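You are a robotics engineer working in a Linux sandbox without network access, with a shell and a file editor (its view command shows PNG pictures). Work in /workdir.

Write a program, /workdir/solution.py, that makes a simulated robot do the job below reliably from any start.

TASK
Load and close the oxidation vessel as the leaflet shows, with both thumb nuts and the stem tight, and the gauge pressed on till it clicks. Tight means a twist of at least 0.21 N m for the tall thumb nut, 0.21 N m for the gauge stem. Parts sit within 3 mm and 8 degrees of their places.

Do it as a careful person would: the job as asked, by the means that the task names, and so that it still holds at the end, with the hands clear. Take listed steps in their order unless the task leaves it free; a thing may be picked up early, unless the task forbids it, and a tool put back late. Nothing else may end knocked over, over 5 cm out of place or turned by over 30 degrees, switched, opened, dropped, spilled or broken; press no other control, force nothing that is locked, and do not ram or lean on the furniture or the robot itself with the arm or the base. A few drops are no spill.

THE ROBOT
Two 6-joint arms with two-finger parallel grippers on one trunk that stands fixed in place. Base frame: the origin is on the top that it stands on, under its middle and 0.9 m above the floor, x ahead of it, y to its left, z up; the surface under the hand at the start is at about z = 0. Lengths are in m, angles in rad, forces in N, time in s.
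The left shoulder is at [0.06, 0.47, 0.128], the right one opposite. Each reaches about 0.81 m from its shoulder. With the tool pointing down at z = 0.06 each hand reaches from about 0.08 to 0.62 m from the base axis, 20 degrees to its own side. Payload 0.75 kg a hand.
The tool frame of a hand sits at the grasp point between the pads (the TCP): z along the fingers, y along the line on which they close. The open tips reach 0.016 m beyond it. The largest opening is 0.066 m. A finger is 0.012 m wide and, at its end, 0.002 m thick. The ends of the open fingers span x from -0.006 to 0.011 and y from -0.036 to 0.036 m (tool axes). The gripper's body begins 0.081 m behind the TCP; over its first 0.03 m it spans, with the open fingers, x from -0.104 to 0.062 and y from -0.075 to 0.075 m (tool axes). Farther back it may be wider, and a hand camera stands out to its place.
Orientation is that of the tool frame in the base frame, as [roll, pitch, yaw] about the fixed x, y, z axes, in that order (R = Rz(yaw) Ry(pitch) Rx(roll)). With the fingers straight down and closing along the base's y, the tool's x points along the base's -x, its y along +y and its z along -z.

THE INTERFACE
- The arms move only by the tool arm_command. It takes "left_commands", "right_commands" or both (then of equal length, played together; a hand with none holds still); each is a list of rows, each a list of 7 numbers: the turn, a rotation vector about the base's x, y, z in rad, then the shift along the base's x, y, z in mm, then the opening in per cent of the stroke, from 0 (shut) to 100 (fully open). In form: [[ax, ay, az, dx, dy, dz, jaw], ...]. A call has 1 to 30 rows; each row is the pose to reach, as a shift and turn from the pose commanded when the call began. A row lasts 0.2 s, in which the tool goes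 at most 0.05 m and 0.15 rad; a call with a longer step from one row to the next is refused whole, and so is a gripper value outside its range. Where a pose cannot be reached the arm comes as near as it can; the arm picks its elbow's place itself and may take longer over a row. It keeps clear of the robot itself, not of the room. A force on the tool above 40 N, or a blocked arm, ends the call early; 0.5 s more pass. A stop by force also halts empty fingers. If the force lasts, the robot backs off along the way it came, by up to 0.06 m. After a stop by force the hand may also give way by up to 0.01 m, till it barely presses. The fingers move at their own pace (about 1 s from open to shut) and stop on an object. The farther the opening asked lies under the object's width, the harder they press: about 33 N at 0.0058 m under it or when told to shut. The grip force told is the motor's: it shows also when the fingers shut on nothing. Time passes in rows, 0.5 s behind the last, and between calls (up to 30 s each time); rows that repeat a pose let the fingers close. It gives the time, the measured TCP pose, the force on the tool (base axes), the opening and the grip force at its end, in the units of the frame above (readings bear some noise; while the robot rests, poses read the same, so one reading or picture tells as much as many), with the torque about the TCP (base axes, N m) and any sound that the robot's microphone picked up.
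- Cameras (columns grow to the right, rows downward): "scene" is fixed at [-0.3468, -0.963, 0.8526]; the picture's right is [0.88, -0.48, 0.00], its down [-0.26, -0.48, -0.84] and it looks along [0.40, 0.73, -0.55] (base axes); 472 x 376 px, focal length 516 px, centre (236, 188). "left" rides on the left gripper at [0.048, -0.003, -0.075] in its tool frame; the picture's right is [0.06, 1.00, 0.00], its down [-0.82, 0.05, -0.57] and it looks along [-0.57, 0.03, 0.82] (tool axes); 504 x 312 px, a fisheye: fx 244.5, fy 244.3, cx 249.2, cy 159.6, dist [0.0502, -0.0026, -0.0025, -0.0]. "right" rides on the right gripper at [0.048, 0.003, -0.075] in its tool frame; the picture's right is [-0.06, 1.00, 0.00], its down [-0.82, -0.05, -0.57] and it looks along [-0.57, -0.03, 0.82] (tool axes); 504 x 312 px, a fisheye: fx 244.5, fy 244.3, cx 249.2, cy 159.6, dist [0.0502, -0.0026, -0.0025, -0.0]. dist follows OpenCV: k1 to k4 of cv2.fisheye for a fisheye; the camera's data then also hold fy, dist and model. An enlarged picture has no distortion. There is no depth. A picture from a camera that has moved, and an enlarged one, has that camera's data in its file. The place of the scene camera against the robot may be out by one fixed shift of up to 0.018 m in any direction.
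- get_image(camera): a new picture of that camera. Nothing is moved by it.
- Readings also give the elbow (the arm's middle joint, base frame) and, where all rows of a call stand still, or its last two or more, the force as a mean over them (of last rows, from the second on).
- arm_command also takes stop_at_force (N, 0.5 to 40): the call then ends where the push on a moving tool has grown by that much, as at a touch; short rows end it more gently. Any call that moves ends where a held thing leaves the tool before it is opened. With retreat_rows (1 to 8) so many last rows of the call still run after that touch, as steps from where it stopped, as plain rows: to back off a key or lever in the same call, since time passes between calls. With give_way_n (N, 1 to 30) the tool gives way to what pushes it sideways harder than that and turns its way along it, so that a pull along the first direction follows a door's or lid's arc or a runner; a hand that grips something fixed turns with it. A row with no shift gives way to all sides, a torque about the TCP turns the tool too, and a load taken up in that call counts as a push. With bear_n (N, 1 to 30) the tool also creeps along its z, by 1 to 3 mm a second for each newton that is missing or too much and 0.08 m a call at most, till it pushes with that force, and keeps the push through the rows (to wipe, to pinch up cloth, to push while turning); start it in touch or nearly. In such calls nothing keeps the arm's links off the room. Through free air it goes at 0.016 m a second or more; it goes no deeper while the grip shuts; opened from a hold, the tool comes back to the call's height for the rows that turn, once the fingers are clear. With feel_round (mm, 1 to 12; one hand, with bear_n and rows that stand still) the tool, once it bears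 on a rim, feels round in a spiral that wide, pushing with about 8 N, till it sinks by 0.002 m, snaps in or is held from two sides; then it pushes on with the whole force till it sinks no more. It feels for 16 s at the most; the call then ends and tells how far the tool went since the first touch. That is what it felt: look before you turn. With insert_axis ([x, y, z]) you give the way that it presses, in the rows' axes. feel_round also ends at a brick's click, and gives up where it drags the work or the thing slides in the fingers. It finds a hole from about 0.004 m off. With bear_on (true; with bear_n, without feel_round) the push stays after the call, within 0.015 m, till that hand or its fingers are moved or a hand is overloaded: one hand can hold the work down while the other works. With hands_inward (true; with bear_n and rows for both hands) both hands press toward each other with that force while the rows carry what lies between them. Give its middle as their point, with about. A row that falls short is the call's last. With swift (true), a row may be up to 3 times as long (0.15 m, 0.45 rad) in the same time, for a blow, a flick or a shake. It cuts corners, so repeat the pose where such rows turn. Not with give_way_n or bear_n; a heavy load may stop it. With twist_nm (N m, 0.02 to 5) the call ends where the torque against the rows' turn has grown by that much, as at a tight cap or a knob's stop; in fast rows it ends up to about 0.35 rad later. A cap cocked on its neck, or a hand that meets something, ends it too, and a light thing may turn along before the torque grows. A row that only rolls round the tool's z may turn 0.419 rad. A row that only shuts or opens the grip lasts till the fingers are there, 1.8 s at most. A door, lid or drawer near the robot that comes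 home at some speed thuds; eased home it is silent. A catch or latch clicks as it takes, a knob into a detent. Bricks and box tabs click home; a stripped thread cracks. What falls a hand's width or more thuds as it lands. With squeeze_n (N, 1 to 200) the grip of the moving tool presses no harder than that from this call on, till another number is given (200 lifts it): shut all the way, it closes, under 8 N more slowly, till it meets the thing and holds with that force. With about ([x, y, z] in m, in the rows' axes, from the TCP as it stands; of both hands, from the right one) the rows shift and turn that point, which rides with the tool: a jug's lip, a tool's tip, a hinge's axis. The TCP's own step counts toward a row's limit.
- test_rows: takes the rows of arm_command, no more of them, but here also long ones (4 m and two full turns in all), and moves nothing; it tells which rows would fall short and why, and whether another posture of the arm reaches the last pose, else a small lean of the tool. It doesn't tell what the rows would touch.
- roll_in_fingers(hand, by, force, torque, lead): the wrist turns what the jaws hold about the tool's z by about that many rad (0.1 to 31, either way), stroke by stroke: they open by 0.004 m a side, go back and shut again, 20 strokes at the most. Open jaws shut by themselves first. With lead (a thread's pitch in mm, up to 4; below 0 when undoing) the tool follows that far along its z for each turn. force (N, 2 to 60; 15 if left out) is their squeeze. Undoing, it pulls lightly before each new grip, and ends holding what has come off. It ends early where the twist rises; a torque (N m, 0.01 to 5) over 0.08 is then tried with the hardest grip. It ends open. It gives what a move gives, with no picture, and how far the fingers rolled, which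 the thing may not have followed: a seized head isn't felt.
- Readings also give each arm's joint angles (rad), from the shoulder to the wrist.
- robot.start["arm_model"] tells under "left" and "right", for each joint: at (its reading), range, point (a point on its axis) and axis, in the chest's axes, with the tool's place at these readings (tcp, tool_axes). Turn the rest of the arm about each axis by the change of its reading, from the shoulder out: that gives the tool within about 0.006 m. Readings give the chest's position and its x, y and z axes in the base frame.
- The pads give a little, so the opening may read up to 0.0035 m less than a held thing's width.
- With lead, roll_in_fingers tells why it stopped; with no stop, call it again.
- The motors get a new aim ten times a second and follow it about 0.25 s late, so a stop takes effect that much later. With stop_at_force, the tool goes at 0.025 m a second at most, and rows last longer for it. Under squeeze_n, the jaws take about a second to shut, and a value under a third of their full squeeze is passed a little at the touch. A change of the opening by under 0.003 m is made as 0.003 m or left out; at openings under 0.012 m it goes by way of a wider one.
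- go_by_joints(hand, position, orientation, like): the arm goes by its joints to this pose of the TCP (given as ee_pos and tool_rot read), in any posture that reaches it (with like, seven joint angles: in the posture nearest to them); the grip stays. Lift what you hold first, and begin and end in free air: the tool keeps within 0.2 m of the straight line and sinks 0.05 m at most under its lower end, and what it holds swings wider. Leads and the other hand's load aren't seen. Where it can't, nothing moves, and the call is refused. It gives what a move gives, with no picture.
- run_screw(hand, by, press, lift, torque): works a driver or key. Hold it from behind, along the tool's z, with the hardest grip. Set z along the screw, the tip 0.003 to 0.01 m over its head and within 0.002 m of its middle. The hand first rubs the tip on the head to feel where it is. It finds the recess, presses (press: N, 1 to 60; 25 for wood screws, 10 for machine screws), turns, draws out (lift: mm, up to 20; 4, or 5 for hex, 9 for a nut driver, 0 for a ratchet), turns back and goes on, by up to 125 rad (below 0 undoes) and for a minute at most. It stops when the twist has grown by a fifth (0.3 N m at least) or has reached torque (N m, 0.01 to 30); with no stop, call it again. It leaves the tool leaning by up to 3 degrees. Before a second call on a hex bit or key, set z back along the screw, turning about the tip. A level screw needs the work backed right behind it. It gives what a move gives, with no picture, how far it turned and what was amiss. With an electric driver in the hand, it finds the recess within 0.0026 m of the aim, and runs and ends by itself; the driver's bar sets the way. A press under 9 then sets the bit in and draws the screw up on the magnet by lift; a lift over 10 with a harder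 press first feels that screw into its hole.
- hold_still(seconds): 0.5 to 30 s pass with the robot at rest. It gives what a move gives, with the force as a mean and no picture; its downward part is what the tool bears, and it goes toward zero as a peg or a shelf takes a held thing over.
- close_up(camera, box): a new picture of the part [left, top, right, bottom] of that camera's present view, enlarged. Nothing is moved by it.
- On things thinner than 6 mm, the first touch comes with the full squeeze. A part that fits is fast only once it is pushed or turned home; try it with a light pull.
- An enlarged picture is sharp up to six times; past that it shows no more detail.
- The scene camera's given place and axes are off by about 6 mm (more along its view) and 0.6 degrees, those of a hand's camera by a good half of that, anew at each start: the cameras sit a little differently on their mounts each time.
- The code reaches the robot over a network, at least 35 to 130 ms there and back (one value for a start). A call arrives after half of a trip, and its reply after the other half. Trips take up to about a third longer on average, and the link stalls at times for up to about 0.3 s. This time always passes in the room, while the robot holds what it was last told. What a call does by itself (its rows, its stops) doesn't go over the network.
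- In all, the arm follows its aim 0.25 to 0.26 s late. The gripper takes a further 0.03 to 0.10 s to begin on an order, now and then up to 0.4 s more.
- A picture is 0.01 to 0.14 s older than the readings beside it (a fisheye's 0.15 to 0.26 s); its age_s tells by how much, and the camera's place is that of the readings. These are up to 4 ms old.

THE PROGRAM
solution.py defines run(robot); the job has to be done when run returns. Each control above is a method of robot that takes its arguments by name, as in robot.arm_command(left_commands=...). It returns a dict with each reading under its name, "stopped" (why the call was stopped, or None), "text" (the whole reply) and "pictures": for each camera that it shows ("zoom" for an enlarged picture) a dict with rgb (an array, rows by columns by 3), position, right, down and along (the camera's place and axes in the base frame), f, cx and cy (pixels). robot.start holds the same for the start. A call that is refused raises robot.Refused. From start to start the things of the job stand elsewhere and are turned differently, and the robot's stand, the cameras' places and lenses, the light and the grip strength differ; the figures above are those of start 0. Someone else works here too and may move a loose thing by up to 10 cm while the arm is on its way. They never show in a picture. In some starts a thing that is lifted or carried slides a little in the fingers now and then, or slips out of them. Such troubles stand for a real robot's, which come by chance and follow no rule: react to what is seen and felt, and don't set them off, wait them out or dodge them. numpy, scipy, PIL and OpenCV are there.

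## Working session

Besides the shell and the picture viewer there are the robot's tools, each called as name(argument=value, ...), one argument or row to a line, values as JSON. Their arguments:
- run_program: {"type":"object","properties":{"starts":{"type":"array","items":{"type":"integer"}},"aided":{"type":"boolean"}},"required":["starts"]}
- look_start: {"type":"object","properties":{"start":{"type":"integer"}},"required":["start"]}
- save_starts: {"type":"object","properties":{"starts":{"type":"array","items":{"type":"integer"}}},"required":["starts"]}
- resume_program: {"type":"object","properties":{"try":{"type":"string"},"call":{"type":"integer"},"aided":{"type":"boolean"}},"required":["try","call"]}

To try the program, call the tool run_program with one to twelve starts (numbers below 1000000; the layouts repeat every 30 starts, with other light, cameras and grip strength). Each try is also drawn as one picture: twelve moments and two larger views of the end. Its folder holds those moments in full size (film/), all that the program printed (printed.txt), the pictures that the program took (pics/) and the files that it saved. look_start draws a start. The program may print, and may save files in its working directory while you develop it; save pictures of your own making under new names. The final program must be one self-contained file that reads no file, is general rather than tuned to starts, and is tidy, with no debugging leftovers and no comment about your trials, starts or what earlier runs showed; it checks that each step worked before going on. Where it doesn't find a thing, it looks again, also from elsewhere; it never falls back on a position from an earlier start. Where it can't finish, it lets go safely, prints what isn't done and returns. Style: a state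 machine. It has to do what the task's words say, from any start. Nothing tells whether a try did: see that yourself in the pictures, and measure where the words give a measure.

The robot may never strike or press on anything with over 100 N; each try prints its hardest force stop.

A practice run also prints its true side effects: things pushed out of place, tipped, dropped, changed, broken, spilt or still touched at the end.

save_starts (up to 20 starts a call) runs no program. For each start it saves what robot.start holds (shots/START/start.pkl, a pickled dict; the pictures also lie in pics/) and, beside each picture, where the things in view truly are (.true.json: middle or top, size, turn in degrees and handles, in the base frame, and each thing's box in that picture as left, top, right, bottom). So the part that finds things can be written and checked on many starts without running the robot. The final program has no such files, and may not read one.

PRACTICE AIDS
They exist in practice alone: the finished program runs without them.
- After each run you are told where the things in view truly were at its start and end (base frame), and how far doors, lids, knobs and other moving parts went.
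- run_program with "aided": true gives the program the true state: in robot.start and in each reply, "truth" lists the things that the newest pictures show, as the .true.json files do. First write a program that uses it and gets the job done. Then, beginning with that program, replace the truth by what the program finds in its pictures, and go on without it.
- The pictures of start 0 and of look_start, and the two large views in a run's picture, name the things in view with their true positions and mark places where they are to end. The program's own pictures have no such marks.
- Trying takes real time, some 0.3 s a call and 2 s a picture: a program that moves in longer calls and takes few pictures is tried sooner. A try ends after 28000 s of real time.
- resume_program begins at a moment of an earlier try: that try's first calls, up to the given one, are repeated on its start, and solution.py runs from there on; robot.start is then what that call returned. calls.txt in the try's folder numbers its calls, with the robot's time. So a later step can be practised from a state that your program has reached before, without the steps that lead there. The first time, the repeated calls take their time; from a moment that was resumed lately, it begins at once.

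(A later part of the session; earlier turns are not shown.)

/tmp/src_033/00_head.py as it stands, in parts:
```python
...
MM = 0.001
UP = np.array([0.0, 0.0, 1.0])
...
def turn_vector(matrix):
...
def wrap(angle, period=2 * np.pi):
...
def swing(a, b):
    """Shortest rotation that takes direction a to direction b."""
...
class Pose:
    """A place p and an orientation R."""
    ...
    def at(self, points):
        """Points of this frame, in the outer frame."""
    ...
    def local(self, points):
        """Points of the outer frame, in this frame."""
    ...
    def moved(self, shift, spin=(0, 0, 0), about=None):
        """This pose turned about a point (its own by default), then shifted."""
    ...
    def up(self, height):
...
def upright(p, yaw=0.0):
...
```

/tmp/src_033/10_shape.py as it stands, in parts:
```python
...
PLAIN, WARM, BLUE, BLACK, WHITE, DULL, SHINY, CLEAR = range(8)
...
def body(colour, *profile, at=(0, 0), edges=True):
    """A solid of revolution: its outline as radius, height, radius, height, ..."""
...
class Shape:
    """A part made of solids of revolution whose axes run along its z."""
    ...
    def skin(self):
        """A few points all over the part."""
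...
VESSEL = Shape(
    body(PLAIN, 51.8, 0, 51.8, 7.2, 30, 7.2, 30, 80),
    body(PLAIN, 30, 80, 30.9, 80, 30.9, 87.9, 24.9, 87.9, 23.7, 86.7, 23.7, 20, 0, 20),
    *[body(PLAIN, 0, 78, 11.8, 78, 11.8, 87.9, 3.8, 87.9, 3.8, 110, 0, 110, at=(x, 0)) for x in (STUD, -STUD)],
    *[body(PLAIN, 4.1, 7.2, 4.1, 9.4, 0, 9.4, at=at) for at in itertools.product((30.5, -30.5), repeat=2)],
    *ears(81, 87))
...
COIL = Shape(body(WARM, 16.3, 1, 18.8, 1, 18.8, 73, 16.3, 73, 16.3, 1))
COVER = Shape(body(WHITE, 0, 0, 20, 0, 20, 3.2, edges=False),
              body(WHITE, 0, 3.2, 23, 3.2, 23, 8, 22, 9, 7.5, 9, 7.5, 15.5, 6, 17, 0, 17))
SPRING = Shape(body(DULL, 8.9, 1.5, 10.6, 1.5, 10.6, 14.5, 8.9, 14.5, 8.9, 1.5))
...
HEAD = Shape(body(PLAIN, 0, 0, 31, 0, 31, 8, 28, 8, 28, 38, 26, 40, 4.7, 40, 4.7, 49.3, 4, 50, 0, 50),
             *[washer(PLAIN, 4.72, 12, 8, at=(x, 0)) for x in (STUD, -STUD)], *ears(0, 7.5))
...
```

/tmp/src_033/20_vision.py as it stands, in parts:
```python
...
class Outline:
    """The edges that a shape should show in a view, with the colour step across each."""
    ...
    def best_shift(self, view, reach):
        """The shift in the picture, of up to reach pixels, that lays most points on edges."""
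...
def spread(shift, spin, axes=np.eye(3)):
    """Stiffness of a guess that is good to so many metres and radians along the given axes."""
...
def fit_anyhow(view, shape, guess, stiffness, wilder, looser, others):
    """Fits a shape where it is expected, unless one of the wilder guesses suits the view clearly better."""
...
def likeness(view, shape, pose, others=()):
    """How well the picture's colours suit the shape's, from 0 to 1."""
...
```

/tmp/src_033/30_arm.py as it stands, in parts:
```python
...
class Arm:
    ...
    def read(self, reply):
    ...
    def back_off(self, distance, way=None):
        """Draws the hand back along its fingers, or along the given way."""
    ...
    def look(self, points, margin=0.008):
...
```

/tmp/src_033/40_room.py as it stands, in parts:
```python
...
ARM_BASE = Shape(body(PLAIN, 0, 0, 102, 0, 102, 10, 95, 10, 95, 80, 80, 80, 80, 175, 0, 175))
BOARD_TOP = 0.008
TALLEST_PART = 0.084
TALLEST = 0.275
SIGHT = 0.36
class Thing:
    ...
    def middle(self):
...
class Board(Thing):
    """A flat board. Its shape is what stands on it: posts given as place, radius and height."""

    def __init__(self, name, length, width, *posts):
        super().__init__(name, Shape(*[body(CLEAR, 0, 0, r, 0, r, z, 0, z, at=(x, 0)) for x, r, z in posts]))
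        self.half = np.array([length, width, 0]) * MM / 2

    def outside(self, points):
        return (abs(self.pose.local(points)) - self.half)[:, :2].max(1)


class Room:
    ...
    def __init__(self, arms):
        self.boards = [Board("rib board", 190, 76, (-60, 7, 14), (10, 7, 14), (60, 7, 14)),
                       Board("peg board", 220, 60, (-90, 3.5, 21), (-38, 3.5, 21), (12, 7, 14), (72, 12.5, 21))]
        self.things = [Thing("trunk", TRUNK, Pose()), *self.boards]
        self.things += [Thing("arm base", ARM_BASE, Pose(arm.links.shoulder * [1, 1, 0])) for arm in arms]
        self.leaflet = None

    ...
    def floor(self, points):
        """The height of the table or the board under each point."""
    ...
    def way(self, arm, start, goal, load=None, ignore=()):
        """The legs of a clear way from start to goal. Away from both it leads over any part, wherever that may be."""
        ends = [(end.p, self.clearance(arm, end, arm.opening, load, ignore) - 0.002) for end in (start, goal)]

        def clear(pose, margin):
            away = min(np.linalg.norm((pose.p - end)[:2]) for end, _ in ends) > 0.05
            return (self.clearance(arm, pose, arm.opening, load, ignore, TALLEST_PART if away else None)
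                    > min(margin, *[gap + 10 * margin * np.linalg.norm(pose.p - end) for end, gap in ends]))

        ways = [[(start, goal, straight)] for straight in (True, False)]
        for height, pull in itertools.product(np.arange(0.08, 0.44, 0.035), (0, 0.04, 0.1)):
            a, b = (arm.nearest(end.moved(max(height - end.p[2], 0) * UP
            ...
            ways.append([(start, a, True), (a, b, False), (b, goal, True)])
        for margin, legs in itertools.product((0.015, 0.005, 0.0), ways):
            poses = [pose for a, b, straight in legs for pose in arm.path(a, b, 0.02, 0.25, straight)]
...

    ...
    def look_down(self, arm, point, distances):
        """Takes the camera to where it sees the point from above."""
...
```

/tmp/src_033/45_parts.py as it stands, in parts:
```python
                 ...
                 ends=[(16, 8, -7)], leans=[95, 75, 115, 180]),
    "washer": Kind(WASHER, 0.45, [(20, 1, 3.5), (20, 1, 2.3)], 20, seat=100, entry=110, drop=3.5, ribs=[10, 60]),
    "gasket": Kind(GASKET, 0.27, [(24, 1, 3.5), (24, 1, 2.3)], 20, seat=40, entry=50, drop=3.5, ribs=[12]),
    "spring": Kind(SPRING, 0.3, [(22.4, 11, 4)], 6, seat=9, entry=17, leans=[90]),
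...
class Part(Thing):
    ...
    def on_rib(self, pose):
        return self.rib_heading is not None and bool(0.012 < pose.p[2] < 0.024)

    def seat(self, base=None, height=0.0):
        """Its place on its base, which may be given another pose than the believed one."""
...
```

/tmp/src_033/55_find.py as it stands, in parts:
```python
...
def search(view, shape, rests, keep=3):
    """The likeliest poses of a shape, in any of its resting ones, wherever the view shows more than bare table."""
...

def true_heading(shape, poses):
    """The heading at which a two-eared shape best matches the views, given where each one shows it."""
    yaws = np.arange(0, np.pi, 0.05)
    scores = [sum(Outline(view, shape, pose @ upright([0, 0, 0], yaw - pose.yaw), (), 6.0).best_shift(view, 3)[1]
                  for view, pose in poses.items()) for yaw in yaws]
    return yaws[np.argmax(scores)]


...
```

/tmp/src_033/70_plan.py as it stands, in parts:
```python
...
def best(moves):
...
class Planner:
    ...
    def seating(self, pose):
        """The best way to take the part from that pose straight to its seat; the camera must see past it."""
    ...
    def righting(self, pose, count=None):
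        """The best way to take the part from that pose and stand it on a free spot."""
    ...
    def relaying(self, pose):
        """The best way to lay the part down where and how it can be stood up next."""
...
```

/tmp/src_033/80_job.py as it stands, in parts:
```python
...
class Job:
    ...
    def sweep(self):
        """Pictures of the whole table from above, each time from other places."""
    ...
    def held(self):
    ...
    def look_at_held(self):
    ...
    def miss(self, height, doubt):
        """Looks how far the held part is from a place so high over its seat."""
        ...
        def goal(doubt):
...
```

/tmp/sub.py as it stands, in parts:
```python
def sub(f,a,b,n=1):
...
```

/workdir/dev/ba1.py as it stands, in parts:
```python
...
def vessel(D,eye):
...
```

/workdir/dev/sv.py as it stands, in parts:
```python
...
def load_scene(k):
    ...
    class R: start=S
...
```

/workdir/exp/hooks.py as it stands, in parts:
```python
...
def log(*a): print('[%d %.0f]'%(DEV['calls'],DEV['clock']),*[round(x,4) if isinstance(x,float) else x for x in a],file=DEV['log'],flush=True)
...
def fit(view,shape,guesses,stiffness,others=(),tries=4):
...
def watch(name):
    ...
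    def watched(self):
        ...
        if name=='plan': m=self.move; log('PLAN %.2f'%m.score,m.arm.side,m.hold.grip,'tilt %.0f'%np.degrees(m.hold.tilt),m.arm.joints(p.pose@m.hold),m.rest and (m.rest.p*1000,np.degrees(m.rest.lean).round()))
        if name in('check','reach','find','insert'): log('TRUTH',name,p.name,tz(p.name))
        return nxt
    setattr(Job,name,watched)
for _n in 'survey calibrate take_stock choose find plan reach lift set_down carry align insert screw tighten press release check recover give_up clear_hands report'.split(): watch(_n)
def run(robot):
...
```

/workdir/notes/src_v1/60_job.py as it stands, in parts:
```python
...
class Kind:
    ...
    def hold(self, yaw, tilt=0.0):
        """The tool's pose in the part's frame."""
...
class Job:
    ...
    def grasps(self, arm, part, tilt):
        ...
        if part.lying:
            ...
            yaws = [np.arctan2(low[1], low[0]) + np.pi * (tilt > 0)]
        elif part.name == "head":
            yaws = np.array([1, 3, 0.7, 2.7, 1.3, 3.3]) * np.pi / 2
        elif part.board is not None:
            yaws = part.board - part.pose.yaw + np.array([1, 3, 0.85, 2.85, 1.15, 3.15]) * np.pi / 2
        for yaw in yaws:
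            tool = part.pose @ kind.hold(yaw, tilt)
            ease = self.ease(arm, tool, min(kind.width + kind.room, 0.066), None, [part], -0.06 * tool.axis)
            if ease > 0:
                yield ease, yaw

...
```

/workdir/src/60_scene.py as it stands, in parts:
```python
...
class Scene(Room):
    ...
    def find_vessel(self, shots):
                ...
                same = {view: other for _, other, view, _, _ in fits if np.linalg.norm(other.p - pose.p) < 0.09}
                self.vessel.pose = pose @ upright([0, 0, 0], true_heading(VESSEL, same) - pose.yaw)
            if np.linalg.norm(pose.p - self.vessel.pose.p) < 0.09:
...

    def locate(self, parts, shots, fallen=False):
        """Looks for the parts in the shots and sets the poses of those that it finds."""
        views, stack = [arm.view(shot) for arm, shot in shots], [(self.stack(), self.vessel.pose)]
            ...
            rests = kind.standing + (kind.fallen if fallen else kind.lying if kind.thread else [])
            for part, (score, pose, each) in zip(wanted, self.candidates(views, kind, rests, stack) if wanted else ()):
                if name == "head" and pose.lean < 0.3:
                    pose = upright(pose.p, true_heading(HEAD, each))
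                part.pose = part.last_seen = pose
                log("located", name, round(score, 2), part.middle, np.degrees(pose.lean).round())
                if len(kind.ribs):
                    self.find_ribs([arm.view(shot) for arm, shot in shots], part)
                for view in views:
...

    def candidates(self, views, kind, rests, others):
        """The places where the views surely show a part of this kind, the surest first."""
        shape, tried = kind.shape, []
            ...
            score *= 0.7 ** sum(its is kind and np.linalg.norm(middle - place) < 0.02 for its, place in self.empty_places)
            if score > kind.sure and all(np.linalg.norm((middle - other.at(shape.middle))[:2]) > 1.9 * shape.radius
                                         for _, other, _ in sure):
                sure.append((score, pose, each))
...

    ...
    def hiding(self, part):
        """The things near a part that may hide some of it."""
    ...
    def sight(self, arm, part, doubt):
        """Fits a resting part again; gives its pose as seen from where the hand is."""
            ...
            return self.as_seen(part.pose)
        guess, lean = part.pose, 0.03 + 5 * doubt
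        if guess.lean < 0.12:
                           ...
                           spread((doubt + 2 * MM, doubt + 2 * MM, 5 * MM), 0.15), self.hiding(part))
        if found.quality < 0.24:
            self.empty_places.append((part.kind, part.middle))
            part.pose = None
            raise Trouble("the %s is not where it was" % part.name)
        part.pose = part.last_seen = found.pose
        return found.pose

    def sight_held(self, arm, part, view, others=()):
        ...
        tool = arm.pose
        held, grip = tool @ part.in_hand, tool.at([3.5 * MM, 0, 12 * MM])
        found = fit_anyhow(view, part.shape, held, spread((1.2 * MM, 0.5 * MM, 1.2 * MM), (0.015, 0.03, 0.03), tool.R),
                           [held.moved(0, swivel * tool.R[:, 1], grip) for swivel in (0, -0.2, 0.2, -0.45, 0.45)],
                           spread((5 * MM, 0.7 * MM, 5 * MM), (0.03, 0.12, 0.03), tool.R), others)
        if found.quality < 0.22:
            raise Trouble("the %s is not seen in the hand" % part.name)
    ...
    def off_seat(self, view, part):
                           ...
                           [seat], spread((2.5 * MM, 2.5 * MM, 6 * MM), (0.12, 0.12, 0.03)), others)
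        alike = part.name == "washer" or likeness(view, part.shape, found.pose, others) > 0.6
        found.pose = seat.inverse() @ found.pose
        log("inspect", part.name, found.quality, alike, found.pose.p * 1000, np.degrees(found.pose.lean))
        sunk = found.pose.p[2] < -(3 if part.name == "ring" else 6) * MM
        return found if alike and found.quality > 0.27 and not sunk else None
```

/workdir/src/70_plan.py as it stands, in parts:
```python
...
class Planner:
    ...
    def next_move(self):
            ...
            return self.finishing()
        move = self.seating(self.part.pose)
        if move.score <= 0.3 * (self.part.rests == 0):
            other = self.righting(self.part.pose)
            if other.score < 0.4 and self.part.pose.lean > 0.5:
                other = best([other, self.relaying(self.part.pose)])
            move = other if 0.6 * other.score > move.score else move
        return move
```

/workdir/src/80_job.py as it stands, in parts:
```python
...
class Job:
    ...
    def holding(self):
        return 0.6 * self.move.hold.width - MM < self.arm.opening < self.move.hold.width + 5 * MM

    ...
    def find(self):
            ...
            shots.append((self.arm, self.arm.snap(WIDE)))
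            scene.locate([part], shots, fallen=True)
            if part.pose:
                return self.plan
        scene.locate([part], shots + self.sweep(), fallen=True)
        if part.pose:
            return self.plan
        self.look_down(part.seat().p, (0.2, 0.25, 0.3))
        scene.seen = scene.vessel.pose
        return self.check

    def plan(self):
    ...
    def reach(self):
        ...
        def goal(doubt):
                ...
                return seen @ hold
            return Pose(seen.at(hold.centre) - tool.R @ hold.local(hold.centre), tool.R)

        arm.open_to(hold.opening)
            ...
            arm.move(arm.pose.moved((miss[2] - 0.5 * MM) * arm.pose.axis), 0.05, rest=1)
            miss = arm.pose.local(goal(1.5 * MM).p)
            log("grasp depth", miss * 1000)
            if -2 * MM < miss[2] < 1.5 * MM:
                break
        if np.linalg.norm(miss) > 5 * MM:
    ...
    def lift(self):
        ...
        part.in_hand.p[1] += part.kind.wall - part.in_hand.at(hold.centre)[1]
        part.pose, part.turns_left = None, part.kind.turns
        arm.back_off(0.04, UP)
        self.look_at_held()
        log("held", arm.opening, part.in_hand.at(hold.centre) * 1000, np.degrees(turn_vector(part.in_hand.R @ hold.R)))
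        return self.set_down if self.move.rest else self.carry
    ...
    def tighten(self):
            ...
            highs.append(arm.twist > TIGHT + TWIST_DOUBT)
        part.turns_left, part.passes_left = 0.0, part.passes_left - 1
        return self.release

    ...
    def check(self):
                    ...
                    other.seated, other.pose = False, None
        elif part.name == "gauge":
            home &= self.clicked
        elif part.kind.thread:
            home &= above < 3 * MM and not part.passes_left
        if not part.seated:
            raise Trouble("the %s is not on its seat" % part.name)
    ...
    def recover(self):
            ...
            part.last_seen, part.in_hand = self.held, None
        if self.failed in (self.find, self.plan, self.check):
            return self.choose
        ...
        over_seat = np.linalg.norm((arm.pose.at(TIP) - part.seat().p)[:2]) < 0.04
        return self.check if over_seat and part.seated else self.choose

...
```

View /workdir/view/m.png

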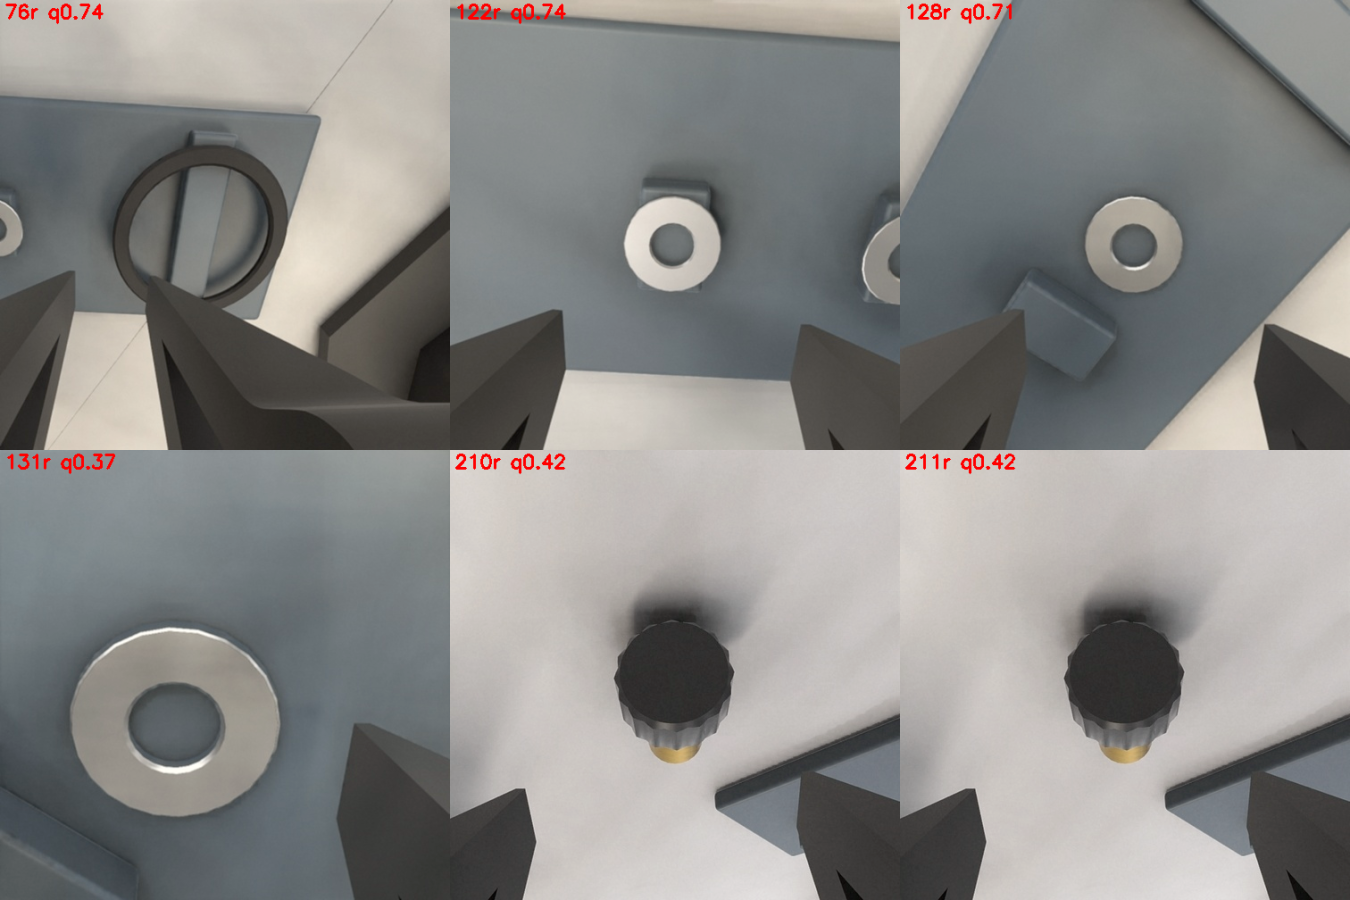

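```bash
cd /workdir; python3 - <<'E'
import glob,re,numpy as np
rows=[]
for f in sorted(glob.glob('runs/033_*/log.txt')):
    L=open(f).read().split('\n'); st=f.split('/')[1][9:]; nv=0
    for i,l in enumerate(L):
        if 'STATE find' in l: nv=0; inf=True
        if 'candidates' in l: nv+=1
        m=re.search(r'located (\w+) ([\d.]+) \[(.*)\] ([\d.]+)',l)
        if m:
            nxt=[k for k in L[i+1:i+4] if 'TRUTH find' in k]
            if not nxt: continue
            T=re.findall(r'\(\[([^\]]*)\], (\d+)',nxt[0]); p=np.array(m[3].split(),float)
            d=[(np.linalg.norm(np.array(t[0].split(','),float)-p),int(t[1])) for t in T]
            d=min(d) if d else (9,-1)
            rows.append((m[1],d[0]<.025,float(m[2]),nv,int(float(m[4])),d[1],st))
import itertools
for k,g in itertools.groupby(sorted(set(rows)),key=lambda r:r[:2]):
    print(k,' '.join('%.2f/v%d%s'%(r[2],r[3],'' if not k[1] or abs(r[4]-r[5])<25 or k[0] in('washer','gasket','ring','coil','spring') and abs(180-r[4]-r[5])<25 else '(%d vs %d, s%s)'%r[4:]) for r in g))
E
```

```text
('coil', np.True_) 0.45/v6 0.53/v3 0.71/v1 0.71/v1 0.73/v1
('cover', np.False_) 0.43/v3 0.44/v6
('cover', np.True_) 0.46/v1(158 vs 0, s42) 0.64/v1(161 vs 0, s53) 0.65/v1(161 vs 0, s42) 0.66/v1(160 vs 0, s46) 0.66/v1(160 vs 0, s53) 0.67/v1(156 vs 0, s46) 0.67/v1(160 vs 0, s42) 0.67/v1(160 vs 0, s51) 0.68/v1(160 vs 0, s46) 0.68/v1(160 vs 0, s53) 0.69/v1(160 vs 0, s46) 0.70/v1(159 vs 0, s42)
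('gasket', np.False_) 0.28/v6
('gasket', np.True_) 0.62/v1(0 vs 155, s51) 0.64/v1(0 vs 155, s51) 0.65/v1(0 vs 155, s51) 0.66/v1(0 vs 155, s51) 0.75/v1 0.77/v1 0.78/v1 0.81/v1 0.82/v1
('gauge', np.True_) 0.53/v1 0.53/v1 0.57/v1 0.59/v1 0.63/v1
('head', np.False_) 0.30/v1 0.30/v6 0.32/v1 0.33/v5
('head', np.True_) 0.32/v1 0.41/v2 0.43/v1 0.44/v3 0.45/v1 0.49/v1 0.65/v1
('liner', np.False_) 0.22/v1 0.22/v1 0.22/v5 0.23/v1 0.23/v1 0.23/v2 0.24/v1 0.24/v3 0.25/v1 0.25/v1 0.26/v1 0.26/v3 0.26/v4 0.27/v1 0.27/v2 0.29/v6 0.30/v2 0.35/v2
('liner', np.True_) 0.38/v1 0.40/v1 0.40/v1 0.41/v1 0.43/v1 0.48/v1
('nut', np.True_) 0.31/v2 0.40/v2(0 vs 180, s45) 0.43/v1 0.51/v1 0.51/v1 0.52/v1 0.54/v1 0.55/v1 0.57/v2 0.59/v1 0.60/v5 0.61/v5 0.69/v6
('ring', np.True_) 0.57/v1 0.58/v1 0.59/v1 0.60/v1 0.66/v1 0.68/v1 0.73/v1 0.80/v1 0.80/v1 0.81/v1
('spring', np.True_) 0.35/v1
('stem', np.False_) 0.34/v1 0.49/v1
('stem', np.True_) 0.30/v1 0.39/v1 0.42/v1 0.45/v3 0.46/v1 0.56/v1 0.58/v1 0.61/v1 0.61/v2
('washer', np.True_) 0.50/v1 0.51/v1 0.52/v2 0.54/v6 0.60/v1 0.64/v1 0.65/v1 0.66/v1 0.70/v1 0.72/v1 0.72/v1 0.73/v1 0.73/v1 0.73/v1 0.73/v1 0.74/v1 0.74/v1 0.74/v1 0.75/v1 0.75/v1 0.76/v1 0.76/v1 0.76/v1 0.77/v1 0.77/v1 0.77/v1 0.77/v1 0.77/v1 0.78/v1 0.78/v1 0.79/v1 0.79/v1 0.79/v1 0.80/v1 0.80/v1 0.80/v1 0.81/v1
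```

```bash
cd /workdir; python3 dev/drops.py 033 'cover|liner|spring|head' | cut -c1-200
```

```text
cover 42 @122 from [0.38, 0.04, 0.13] -> [0.381, 0.036, 0.009] 0 | seen  0.7 [0.38 0.04 0.01] 159.0 | FAIL 86s r0 plan,plan,plan,reac
cover 46 @182 from [0.33, -0.0, 0.12] -> [0.361, 0.046, 0.009] 0 | seen  0.67 [0.36 0.05 0.01] 156.0 | FAIL 25s r0 plan,plan,plan,plan
cover 50 @165 from [0.34, -0.03, 0.12] -> [0.343, -0.028, 0.111] 10 | seen  0.44 [ 0.12 -0.23 0.01] 153.0 | FAIL 241s r0 plan,lift,lift,plan
cover 51 @171 from [0.41, 0.13, 0.12] -> [0.411, 0.13, 0.009] 0 | seen  0.67 [0.4 0.13 0.01] 160.0 | ok 90s r0 reac
head 42 @209 from [0.37, -0.13, 0.09] -> [0.345, -0.135, 0.025] 0 | seen  0.49 [ 0.34 -0.13 0.02] 0.0 | ok 57s r0 
head 43 @245 from [0.37, -0.24, 0.12] -> [0.395, -0.226, 0.025] 0 | seen  0.45 [ 0.4 -0.22 0.02] 0.0 | ok 54s r0 
head 45 @173 from [0.23, 0.08, 0.11] -> [0.22, 0.08, 0.025] 0 | seen  0.65 [0.22 0.08 0.02] 0.0 | ok 42s r0 
head 46 @241 from [0.35, -0.25, 0.09] -> [0.359, -0.25, 0.025] 0 | seen  0.43 [ 0.35 -0.25 0.02] 0.0 | ok 46s r0 
head 51 @388 from [0.33, -0.27, 0.11] -> [0.273, -0.309, 0.029] 96 | seen  0.44 [ 0.27 -0.31 0.03] 96.0 | ok 133s r2 
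head 53 @226 from [0.35, 0.07, 0.14] -> [0.528, 0.053, 0.025] 0 | seen  0.41 [0.53 0.05 0.03] 0.0 | ok 70s r0 
head 56 @262 from [0.24, 0.03, 0.13] -> [0.221, 0.022, 0.126] 30 | seen  0.3 [ 0.08 -0.14 0.03] 77.0 | FAIL 216s r0 reac,plan,reac,reac
liner 36 @63 from [0.34, -0.03, 0.12] -> [0.332, -0.024, 0.111] 90 | seen  0.23 [ 0.24 -0.16 0.02] 93.0 | FAIL 122s r0 reac,reac,reac,reac
liner 38 @72 from [0.29, -0.04, 0.11] -> [0.186, 0.033, 0.023] 90 | seen  0.4 [0.19 0.04 0.02] 89.0 | ok 96s r1 
liner 41 @64 from [0.38, 0.03, 0.13] -> [0.99, 0.525, 0.023] 90 | seen  0.29 [0.14 0.19 0.02] 96.0 | FAIL 189s r0 reac,reac,reac,reac
liner 43 @66 from [0.33, 0.23, 0.1] -> [0.33, 0.233, 0.042] 0 | seen  0.38 [0.33 0.24 0.04] 2.0 | ok 58s r0 
liner 45 @64 from [0.35, 0.07, 0.11] -> [-0.033, 0.177, 0.023] 90 | seen  0.27 [0.27 0.2 0.02] 91.0 | FAIL 118s r0 reac,reac,reac,reac
liner 50 @64 from [0.35, -0.03, 0.11] -> [0.168, -0.176, 0.023] 90 | seen  0.26 [ 0.26 -0.21 0.02] 89.0 | ok 123s r1 reac
liner 51 @68 from [0.29, 0.03, 0.11] -> [0.199, 0.151, 0.023] 90 | seen  0.22 [0.28 0.13 0.02] 95.0 | ok 73s r0 reac
liner 53 @65 from [0.4, 0.18, 0.14] -> [0.403, 0.184, 0.042] 0 | seen  0.48 [0.4 0.18 0.04] 2.0 | ok 74s r0 
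liner 54 @67 from [0.34, -0.03, 0.1] -> [0.321, -0.038, 0.11] 74 | seen  0.24 [ 0.23 -0.16 0.02] 91.0 | FAIL 148s r0 reac,reac,reac,reac
liner 56 @67 from [0.23, -0.07, 0.14] -> [0.217, -0.138, 0.023] 90 | seen  0.43 [ 0.22 -0.14 0.02] 88.0 | ok 87s r1 
spring 43 @167 from [0.17, 0.12, 0.13] -> [0.176, 0.123, 0.008] 0 | seen  0.35 [0.17 0.12 0.01] 0.0 | ok 80s r0 
```

```bash
cd /workdir; ls runs/033_start42/pics | sed -n '1,6p;130,140p'; ls runs/033_start42/pics | wc -l; cat runs/033_start42/pics/$(ls runs/033_start42/pics | grep json | sed -n 60p); sed -n '120,132p' runs/033_start42/calls.txt | cut -c1-200; W=160 dev/lg 033_start42 120 135
```

```text
000_left.json
000_left.png
000_right.json
000_right.png
000_scene.json
000_scene.png
194_zoom.png
197_zoom.json
197_zoom.png
200_zoom.json
200_zoom.png
203_zoom.json
203_zoom.png
207_zoom.json
207_zoom.png
209_zoom.json
209_zoom.png
502
{"position": [0.3999, 0.0818, 0.1237], "right": [-0.6773, 0.711, -0.1888], "down": [0.7345, 0.668, -0.1189], "along": [0.0416, -0.2192, -0.9748], "f": 741.1, "cx": 250.7, "cy": 431.1, "age_s": 0.212}120 230.6 s arm_command
121 230.6 s close_up
122 232.7 s arm_command
123 233.7 s arm_command
124 235.4 s arm_command
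125 236.6 s arm_command
126 238.2 s arm_command
127 239.3 s arm_command
128 241.1 s arm_command
129 241.2 s close_up
130 248.4 s arm_command
131 255.2 s arm_command
132 258.1 s arm_command
[121 231] f064_COVER q 0.50 n 564 p [384.9 35.8 35.7] d [-0.5 -0.1 0.4] lean 0.6
[121 231] f065_COVER q 0.50 n 564 p [384.9 35.8 35.7] d [-0.5 -0.1 0.4] lean 0.6
[121 231] held 0.014 [4.62 0.06 10.64] [-0.23 -0.04 0.14]
[121 231] STATE carry cover left
[122 233] DROP cover [0.38 0.04 0.13]
[123 234] NOTE arm_command heard thud
[124 235] big miss left [85.5 10.7 12. ] [0.4 -0.1 127.1] q0 [-0.93 0.64 0.8 -0.02 1.42 2.23] q [-0.93 0.66 0.53 -0.02 1.7 2.1 ] dq [151. -193. -377. -0. 196. 4
[124 235] TROUBLE carry the left arm was stopped: let go for practice [([0.381, 0.036, 0.009], 0, 0.0, -162.0)]
[124 235] STATE recover cover left
[127 239] STATE find cover left
[129 241] candidates [(0.7)]
[129 241] located cover 0.7 [0.38 0.04 0.01] 159.0
[129 241] TRUTH find cover [([0.381, 0.036, 0.009], 0, 0.0, -162.0)]
[129 241] STATE plan cover left
[129 241] PLAN 0.17 left (46, 6, 3) tilt -120 [-0.65 0.58 1.03 -0.82 1.28 -0.92] (array([483. , 191.99, 18.68]), (66.0))
[129 241] STATE reach cover left
[133 258] f066_COVER q 0.32 n 192 p [382.3 38.3 11.6] d [2.7 1.8 -5.8] lean 165.1
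[133 258] f067_COVER q 0.82 n 187 p [381.4 36.8 10. ] d [-0.4 0.3 -7. ] lean 178.9
[133 258] TRUTH reach cover [([0.381, 0.036, 0.009], 0, 0.0, -162.0)]
[133 258] STATE plan cover left
[133 258] TROUBLE plan no arm can take the cover to its place [([0.381, 0.036, 0.009], 0, 0.0, -162.0)]
[133 258] STATE recover cover left
[133 258] STATE find cover left
[135 264] candidates [(0.65)]
[135 264] located cover 0.65 [0.38 0.04 0.01] 161.0
[135 264] TRUTH find cover [([0.381, 0.036, 0.009], 0, 0.0, -162.0)]
[135 264] STATE plan cover left
[135 264] TROUBLE plan no arm can take the cover to its place [([0.381, 0.036, 0.009], 0, 0.0, -162.0)]
[135 264] STATE recover cover left
[135 264] STATE find cover left
```

```bash
cd /workdir; export OMP_NUM_THREADS=1 OPENBLAS_NUM_THREADS=1; python3 dev/show.py 033_start42 3 450 67r 67 61r; ls runs/033_start42/pics/129*
```

```text
runs/033_start42/pics/129_zoom.json
runs/033_start42/pics/129_zoom.png
```

View /workdir/view/m.png

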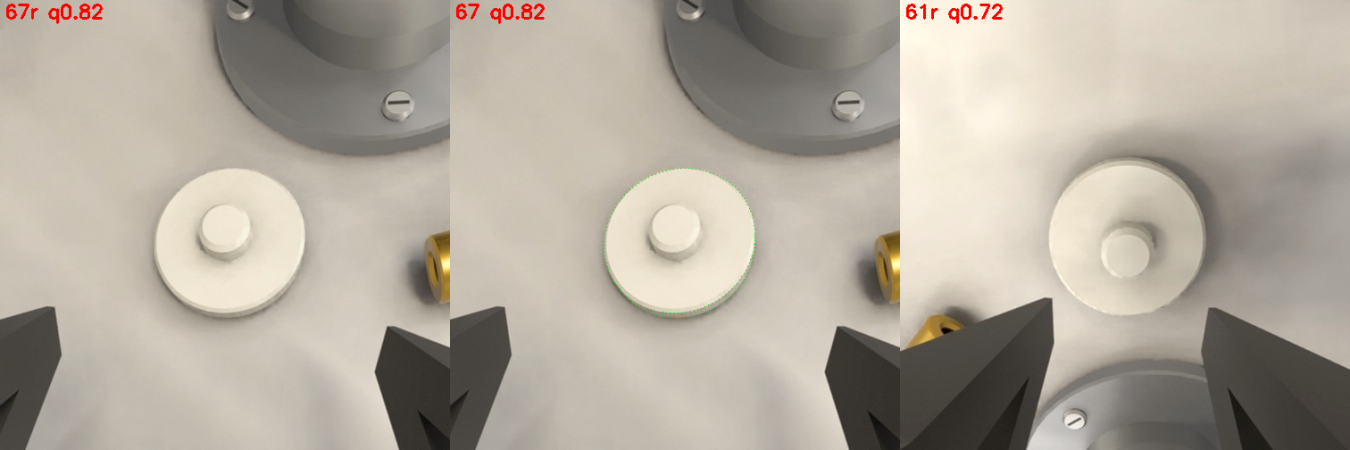

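```bash
cd /workdir; cat > /tmp/e1.py <<'E'
exec(open('/tmp/sub.py').read())
# cover underside
sub('10_shape.py','''COVER = Shape(body(WHITE, 0, 0, 20, 0, 20, 3.2, edges=False),
              body(WHITE, 0, 3.2, 23, 3.2, 23, 8, 22, 9, 7.5, 9, 7.5, 15.5, 6, 17, 0, 17))''',
'''COVER = Shape(body(WHITE, 0, 0, 20, 0, 20, 3.2, 23, 3.2, 23, 8, 22, 9, 7.5, 9, 7.5, 15.5, 6, 17, 0, 17))''')
# ribs
sub('40_room.py','''    """A flat board. Its shape is what stands on it: posts given as place, radius and height."""

    def __init__(self, name, length, width, *posts):
        super().__init__(name, Shape(*[body(CLEAR, 0, 0, r, 0, r, z, 0, z, at=(x, 0)) for x, r, z in posts]))''',
'''    """A flat board. Its shape is the pegs and ribs on it, each as place, radius, height and reach across."""

    def __init__(self, name, length, width, *posts):
        super().__init__(name, Shape(*[body(CLEAR, 0, 0, r, 0, r, z, 0, z, at=(x, y))
                                       for x, r, z, reach in posts for y in range(-reach, reach + 1, 7)]))''')
sub('40_room.py','''(-60, 7, 14), (10, 7, 14), (60, 7, 14)),''','''(-60, 8, 15, 28), (10, 8, 15, 7), (60, 8, 15, 7)),''')
sub('40_room.py','''(-90, 3.5, 21), (-38, 3.5, 21), (12, 7, 14), (72, 12.5, 21))]''','''(-90, 3.5, 21, 0), (-38, 3.5, 21, 0), (12, 8, 15, 7), (72, 12.5, 21, 0))]''')
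sub('40_room.py','itertools.product((0.015, 0.005, 0.0), ways)','itertools.product((0.03, 0.015, 0.005, 0.0), ways)')
sub('45_parts.py','[(20, 1, 3.5), (20, 1, 2.3)]','[(20, 1, 3.5), (20, 1, 1)]')
sub('45_parts.py','[(24, 1, 3.5), (24, 1, 2.3)]','[(24, 1, 3.5), (24, 1, 1)]')
# heading
sub('55_find.py','''def true_heading(shape, poses):
    """The heading at which a two-eared shape best matches the views, given where each one shows it."""
    yaws = np.arange(0, np.pi, 0.05)
    scores = [sum(Outline(view, shape, pose @ upright([0, 0, 0], yaw - pose.yaw), (), 6.0).best_shift(view, 3)[1]
                  for view, pose in poses.items()) for yaw in yaws]
    return yaws[np.argmax(scores)]
''','''def headed(shape, pose, poses):
    """The pose turned about its axis till the shape's two ears match the views, given where each one shows it."""
    def score(spin):
        outlines = {view: Outline(view, shape, one @ upright([0, 0, 0], pose.yaw + spin - one.yaw), (), 6.0)
                    for view, one in poses.items()}
        return (1 - 0.04 * abs(spin)) * sum(seen.best_shift(view, 3)[1] * len(seen.pixels)
                                            for view, seen in outlines.items())

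    return pose @ upright([0, 0, 0], max(np.arange(-31, 32) * 0.05, key=score))
''')
sub('60_scene.py','self.vessel.pose = pose @ upright([0, 0, 0], true_heading(VESSEL, same) - pose.yaw)','self.vessel.pose = headed(VESSEL, pose, same)')
sub('60_scene.py','''    def locate(self, parts, shots, fallen=False):
        """Looks for the parts in the shots and sets the poses of those that it finds."""''','''    def locate(self, parts, shots, fallen=False, surer=0.0):
        """Looks for the parts in the shots and sets the poses of those that it finds."""''')
sub('60_scene.py','''            for part, (score, pose, each) in zip(wanted, self.candidates(views, kind, rests, stack) if wanted else ()):
                if name == "head" and pose.lean < 0.3:
                    pose = upright(pose.p, true_heading(HEAD, each))
                part.pose = part.last_seen = pose
                log("located", name, round(score, 2), part.middle, np.degrees(pose.lean).round())
                if len(kind.ribs):
''','''            places = self.candidates(views, kind, rests, stack, kind.sure + surer) if wanted else ()
            for part, (score, pose, each) in zip(wanted, places):
                part.pose = part.last_seen = headed(HEAD, pose, each) if name == "head" and pose.lean < 0.3 else pose
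                log("located", name, round(score, 2), part.middle, np.degrees(pose.lean).round())
                if len(kind.ribs) and (pose.p[2] > RIB_LEVEL or not fallen):
''')
sub('60_scene.py','''    def candidates(self, views, kind, rests, others):
        """The places where the views surely show a part of this kind, the surest first."""''','''    def candidates(self, views, kind, rests, others, least):
        """The places where the views show a part of this kind with at least that score, the surest first."""''')
sub('60_scene.py','''            if score > kind.sure and all(np.linalg.norm((middle - other.at(shape.middle))[:2]) > 1.9 * shape.radius
                                         for _, other, _ in sure):''','''            if score > least and all(np.linalg.norm((middle - other.at(shape.middle))[:2]) > 1.9 * shape.radius
                                     for _, other, _ in sure):''')
sub('40_room.py','BOARD_TOP = 0.008\n','BOARD_TOP = 0.008\nRIB_LEVEL = 0.012\n')
sub('45_parts.py','bool(0.012 < pose.p[2] < 0.024)','bool(RIB_LEVEL < pose.p[2] < 2 * RIB_LEVEL)')
# sight
s=open('src/60_scene.py').read(); a=s.index('        guess, lean = part.pose, 0.03 + 5 * doubt'); b=s.index('        if found.quality < 0.24:')
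s=s[:a]+'''        kind, guess, lean, others = part.kind, part.pose, 0.03 + 5 * doubt, self.hiding(part)
        if guess.lean < (0.3 if part.name == "spring" else 0.12):
            guess, lean = guess.moved(0, turn_vector(swing(guess.axis, UP)), part.middle), 0.012
        rests = [rest.moved(part.middle * [1, 1, 0]) for rest in kind.standing + kind.fallen if doubt > 5 * MM]
        view = arm.look(part.skin, 0.006 + 2.5 * doubt)
        close = spread((doubt, doubt, 1.5 * MM + 0.25 * doubt), (lean, lean, 0.02 + 10 * doubt))
        loose = spread((doubt + 2 * MM, doubt + 2 * MM, 5 * MM), 0.15 if rests or len(kind.ribs) else 2 * lean)
        found = fit_anyhow(view, part.shape, guess, close, [guess] + rests, loose, others)
        if part.name == "head" and rests and found.pose.lean < 0.3:
            found = fit(view, HEAD, [headed(HEAD, found.pose, {view: found.pose})], close, others)
'''+s[b:]
open('src/60_scene.py','w').write(s)
sub('60_scene.py','''        held, grip = tool @ part.in_hand, tool.at([3.5 * MM, 0, 12 * MM])
        found = fit_anyhow(view, part.shape, held, spread((1.2 * MM, 0.5 * MM, 1.2 * MM), (0.015, 0.03, 0.03), tool.R),
                           [held.moved(0, swivel * tool.R[:, 1], grip) for swivel in (0, -0.2, 0.2, -0.45, 0.45)],
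                           spread((5 * MM, 0.7 * MM, 5 * MM), (0.03, 0.12, 0.03), tool.R), others)''','''        held, grip = tool @ part.in_hand, tool.at([3.5 * MM, 0, 12 * MM])
        swivel = 0.015 if part.name == "spring" else 0.11
        found = fit_anyhow(view, part.shape, held, spread((1.2 * MM, 0.5 * MM, 1.2 * MM), (0.015, 0.03, 0.03), tool.R),
                           [held.moved(0, k * swivel * tool.R[:, 1], grip) for k in (0, -2, 2, -4, 4)],
                           spread((5 * MM, 0.7 * MM, 5 * MM), (0.03, swivel, 0.03), tool.R), others)''')
sub('60_scene.py','''        alike = part.name == "washer" or likeness(view, part.shape, found.pose, others) > 0.6
''','''        alike = part.name in ("washer", "nut", "stem") or likeness(view, part.shape, found.pose, others) > 0.6
        if part.name == "head":
            found.pose = headed(HEAD, found.pose, {view: found.pose})
''')
sub('60_scene.py','''sunk = found.pose.p[2] < -(3 if part.name == "ring" else 6) * MM''','''sunk = found.pose.p[2] < -(3 if part.name == "ring" else 6) * MM - part.kind.thread / 2''')
# planner
sub('70_plan.py','''        move = self.seating(self.part.pose)
        if move.score <= 0.3 * (self.part.rests == 0):
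            other = self.righting(self.part.pose)
            if other.score < 0.4 and self.part.pose.lean > 0.5:
                other = best([other, self.relaying(self.part.pose)])
''','''        pose = self.part.pose.up(max(self.scene.floor(self.part.middle[None])[0] - self.part.skin[:, 2].min(), 0))
        move = self.seating(pose)
        if move.score <= 0.3 * (self.part.rests == 0 and not len(self.kind.ribs)):
            other = self.righting(pose)
            if other.score < 0.4 and pose.lean > 0.5:
                other = best([other, self.relaying(pose)])
''')
# job
sub('80_job.py','''        return 0.6 * self.move.hold.width - MM < self.arm.opening < self.move.hold.width + 5 * MM''','''        width = self.move.hold.width
        return max(0.6 * width - MM, width - 5.5 * MM) < self.arm.opening < width + 5 * MM''')
sub('80_job.py','''            scene.locate([part], shots, fallen=True)
            if part.pose:
                return self.plan
        scene.locate([part], shots + self.sweep(), fallen=True)
        if part.pose:
            return self.plan
        self.look_down(part.seat().p, (0.2, 0.25, 0.3))
        scene.seen = scene.vessel.pose
        return self.check
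''','''            scene.locate([part], shots, fallen=True, surer=0.13)
            if part.pose:
                return self.examine
        scene.locate([part], shots + self.sweep(), fallen=True)
        if part.pose:
            return self.examine
        self.look_down(part.seat().p, (0.2, 0.25, 0.3))
        scene.seen = scene.vessel.pose
        return self.check

    def examine(self):
        """Takes a closer look at how a part lies."""
        self.look_down(self.part.middle, (0.19, 0.23, 0.28, 0.34, 0.42))
        self.scene.sight(self.arm, self.part, 0.01)
        return self.plan
''')
sub('80_job.py','''            return Pose(seen.at(hold.centre) - tool.R @ hold.local(hold.centre), tool.R)
''','''            rise = part.kind.wall * tool.R[:, 1] @ seen.axis
            return Pose(seen.at(hold.centre) - tool.R @ hold.local(hold.centre), tool.R).up(rise)
''')
sub('80_job.py','''            miss = arm.pose.local(goal(1.5 * MM).p)
            log("grasp depth", miss * 1000)
            if -2 * MM < miss[2] < 1.5 * MM:
                break''','''            before, miss = miss, arm.pose.local(goal(1.5 * MM).p)
            log("grasp depth", miss * 1000)
            if -2 * MM < miss[2] < 1.5 * MM or miss[2] > max(0.75 * before[2], 5 * MM):
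                break''')
sub('80_job.py','''        part.pose, part.turns_left = None, part.kind.turns
        arm.back_off(0.04, UP)
        self.look_at_held()
''','''        part.pose = None
        arm.back_off(0.04, UP)
        self.look_at_held()
        part.turns_left = part.kind.turns
''')
sub('80_job.py','''        part.turns_left, part.passes_left = 0.0, part.passes_left - 1
''','''        part.turns_left *= part.turns_left > 0.8
        part.passes_left -= 1
''')
sub('80_job.py','''        elif part.name == "gauge":
            home &= self.clicked
        elif part.kind.thread:
            home &= above < 3 * MM and not part.passes_left
''','''        elif part.name == "head":
            part.seated &= abs(found.pose.yaw) < 0.15
        elif part.name == "gauge":
            home &= self.clicked
        elif part.kind.thread:
            part.seated &= part.turns_left < part.kind.turns
            home &= not part.passes_left and (not part.turns_left or above < 2 * MM)
''')
sub('80_job.py','if self.failed in (self.find, self.plan, self.check):','if self.failed in (self.find, self.examine, self.plan, self.check):')
sub('80_job.py','return self.check if over_seat and part.seated else self.choose','return self.check if over_seat and (part.seated or not part.pose) else self.choose')
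sub('/workdir/exp/hooks.py','choose find plan','choose find examine plan')
sub('/workdir/exp/hooks.py',"('check','reach','find','insert')","('check','reach','find','examine','insert')")
E
python3 /tmp/e1.py && grep -n "true_heading" -r src dev exp | head; cat dev/t_find.py; cat dev/sv.py
```

```text
exec(open('/workdir/dev/sv.py').read())
for k in range(int(sys.argv[1]),30,int(sys.argv[2])):
    sc=load_scene(k); t0=time.time(); L=[]
    def log(*a): L.append(a)
    sc.leaflet=find_leaflet([a.view(s) for a,s in sc.shots],sc.vessel.pose); sc.locate(sc.parts,sc.shots)
    bad=[]
    for p in sc.parts:
        if p.pose is None: bad.append(p.name+' MISSING'); continue
        t=min(sc.truth[NAMES[p.name]],key=lambda t:np.linalg.norm(t['centre']-p.middle)); d=(p.middle-t['centre'])*1000
        if np.linalg.norm(d)>13 or abs(np.degrees(p.pose.lean)-t['tilt'])>14 or p.name=='head' and abs(wrap(p.pose.yaw-np.radians(t['yaw']),np.pi))>.1: bad.append('%s %s %d/%d'%(p.name,d.round(),np.degrees(p.pose.lean),t['tilt']))
        if len(p.kind.ribs) and (p.rib_heading is None or abs(wrap(p.rib_heading-np.pi/2-np.radians(t['yaw'])))>.1): bad.append('%s rib %s'%(p.name,p.rib_heading))
    print(k,round(time.time()-t0),bad)
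    pickle.dump(([(p.pose and (p.pose.p,p.pose.R),p.rib_heading) for p in sc.parts],[b.pose and (b.pose.p,b.pose.R) for b in sc.boards],(sc.leaflet.p,sc.leaflet.R),L),open('/workdir/cal/found%d.pkl'%k,'wb'))
# helpers: load a saved survey (runs 022-024) into the current classes
exec(open('/workdir/dev/lib.py').read()); os.chdir('/tmp')
if 'log' not in globals():
    def log(*a):
        if os.environ.get('V'): print(*a)
NAMES={'liner':'glass liner','coil':'copper coil','cover':'white liner cover','spring':'hold-down spring','ring':'black seal ring','head':'steel vessel head','washer':'steel washer','nut':'tall thumb nut','gasket':'copper gasket','stem':'gauge stem','gauge':'pressure gauge'}
def calfile(k): return sorted(glob.glob('/workdir/runs/02[234]_start%d/snaps.pkl'%k))[-1].replace('snaps','cp_cal')
def load_scene(k):
    calls,S,D,_=pickle.load(open(calfile(k),'rb'))
    class R: start=S
    arms=[Arm(R,s,[]) for s in('left','right')]
    def un(d):
        if d[0]=='Pic': return {**d[1],'rgb':cv2.imdecode(d[1]['rgb'],1)}
        return Pose(d[1],d[2]) if d[0]=='Pose' else arms[d[1]=='right'] if d[0]=='Arm' else [un(y) for y in d[1]] if d[0]=='L' else d[1]
    for a,d in zip(arms,D[3:5]):
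        for key in('mount','errors'): setattr(a,key,un(d[key]))
    sc=Scene(arms); sc.vessel.pose=un(D[2]['pose']); sc.shots=un(D[0]['shots']); T={}
    for side,box,seen in pickle.load(open(calfile(k).replace('cp_cal','snaps'),'rb')):
        for nm,ts in seen.items():
            for t in ts:
                L=T.setdefault(nm,[])
                if not any(np.linalg.norm(np.subtract(t['centre'],u['centre']))<.01 for u in L): L.append(t)
    sc.truth=T
    return sc
def load_found(k):
    sc=load_scene(k); P,B,L,_=pickle.load(open('/workdir/cal/found%d.pkl'%k,'rb'))
    for p,(pose,rib) in zip(sc.parts,P): p.pose=p.last_seen=pose and Pose(*pose); p.rib_heading=rib
    for b,pose in zip(sc.boards,B): b.pose=pose and Pose(*pose)
    sc.leaflet=Pose(*L); return sc
```

```bash
cd /workdir; export OMP_NUM_THREADS=1 OPENBLAS_NUM_THREADS=1; cat > dev/t_vessel.py <<'E'
exec(open('/workdir/dev/sv.py').read())
for k in range(int(sys.argv[1]),30,int(sys.argv[2])):
    sc=load_scene(k); good=sc.vessel.pose
    for a in sc.arms: a.errors=np.zeros(9)
    sc.vessel.pose=None; sc.find_vessel(sc.shots)
    print(k,'n',len(sc.sightings),((sc.vessel.pose.p-good.p)*1000).round(),np.degrees(wrap(sc.vessel.pose.yaw-np.pi/2,np.pi)).round(1),flush=True)
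E
(python3 dev/t_find.py 0 2; python3 dev/t_vessel.py 0 2) > /tmp/a.txt 2>&1 & (python3 dev/t_find.py 1 2;  python3 dev/t_vessel.py 1 2) > /tmp/b.txt 2>&1; wait; cat /tmp/a.txt /tmp/b.txt | paste -sd'|'
```

```text
0 15 []|2 15 []|4 15 []|6 16 []|8 16 []|10 17 ['liner MISSING']|12 15 []|14 14 ['coil [-14.  -2.  -4.] 1/0']|16 16 []|18 17 []|20 17 []|22 15 ['head [13.  1. -1.] 0/0', 'nut [14. -2. -5.] 89/96', 'gasket [13.  0. -1.] 0/0']|24 17 []|26 15 []|28 15 []|0 n 1 [3. 2. 0.] -0.6|2 n 4 [-2.  2.  0.] -0.4|4 n 3 [-5.  5.  0.] 0.2|6 n 4 [ 3. -2.  0.] 0.3|8 n 5 [1. 6. 0.] 0.4|10 n 4 [-4.  8.  0.] -0.2|12 n 4 [-0. -3.  0.] 0.4|14 n 2 [11. -1.  0.] -1.2|16 n 2 [-14.   7.   0.] 1.5|18 n 5 [-2.  3.  0.] -0.3|20 n 4 [2. 0. 0.] -0.1|22 n 2 [-9. -3.  0.] 1.5|24 n 4 [1. 2. 0.] 0.1|26 n 2 [ 2. -2.  0.] 0.0|28 n 3 [ 7. -0.  0.] -0.3|1 16 ['nut [-0. -0. -3.] 76/60']|3 15 []|5 16 []|7 15 []|9 16 []|11 15 []|13 16 []|15 15 []|17 18 []|19 17 []|21 15 []|23 16 []|25 16 []|27 16 []|29 17 []|1 n 2 [ 4. -4.  0.] 1.5|3 n 4 [-2.  6.  0.] -0.1|5 n 4 [ 3. -2.  0.] 0.8|7 n 2 [-12.  10.   0.] 0.7|9 n 1 [ 7. 10.  0.] -3.6|11 n 2 [ 9. -5.  0.] -0.9|13 n 1 [23. -2.  0.] -3.6|15 n 4 [-0.  3.  0.] 0.2|17 n 3 [-4. -0.  0.] 0.6|19 n 3 [8. 8. 0.] 1.7|21 n 4 [2. 0. 0.] 0.1|23 n 4 [0. 2. 0.] -0.1|25 n 3 [-0. -4.  0.] 0.9|27 n 4 [-4.  5.  0.] -0.5|29 n 4 [2. 2. 0.] 0.0
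```

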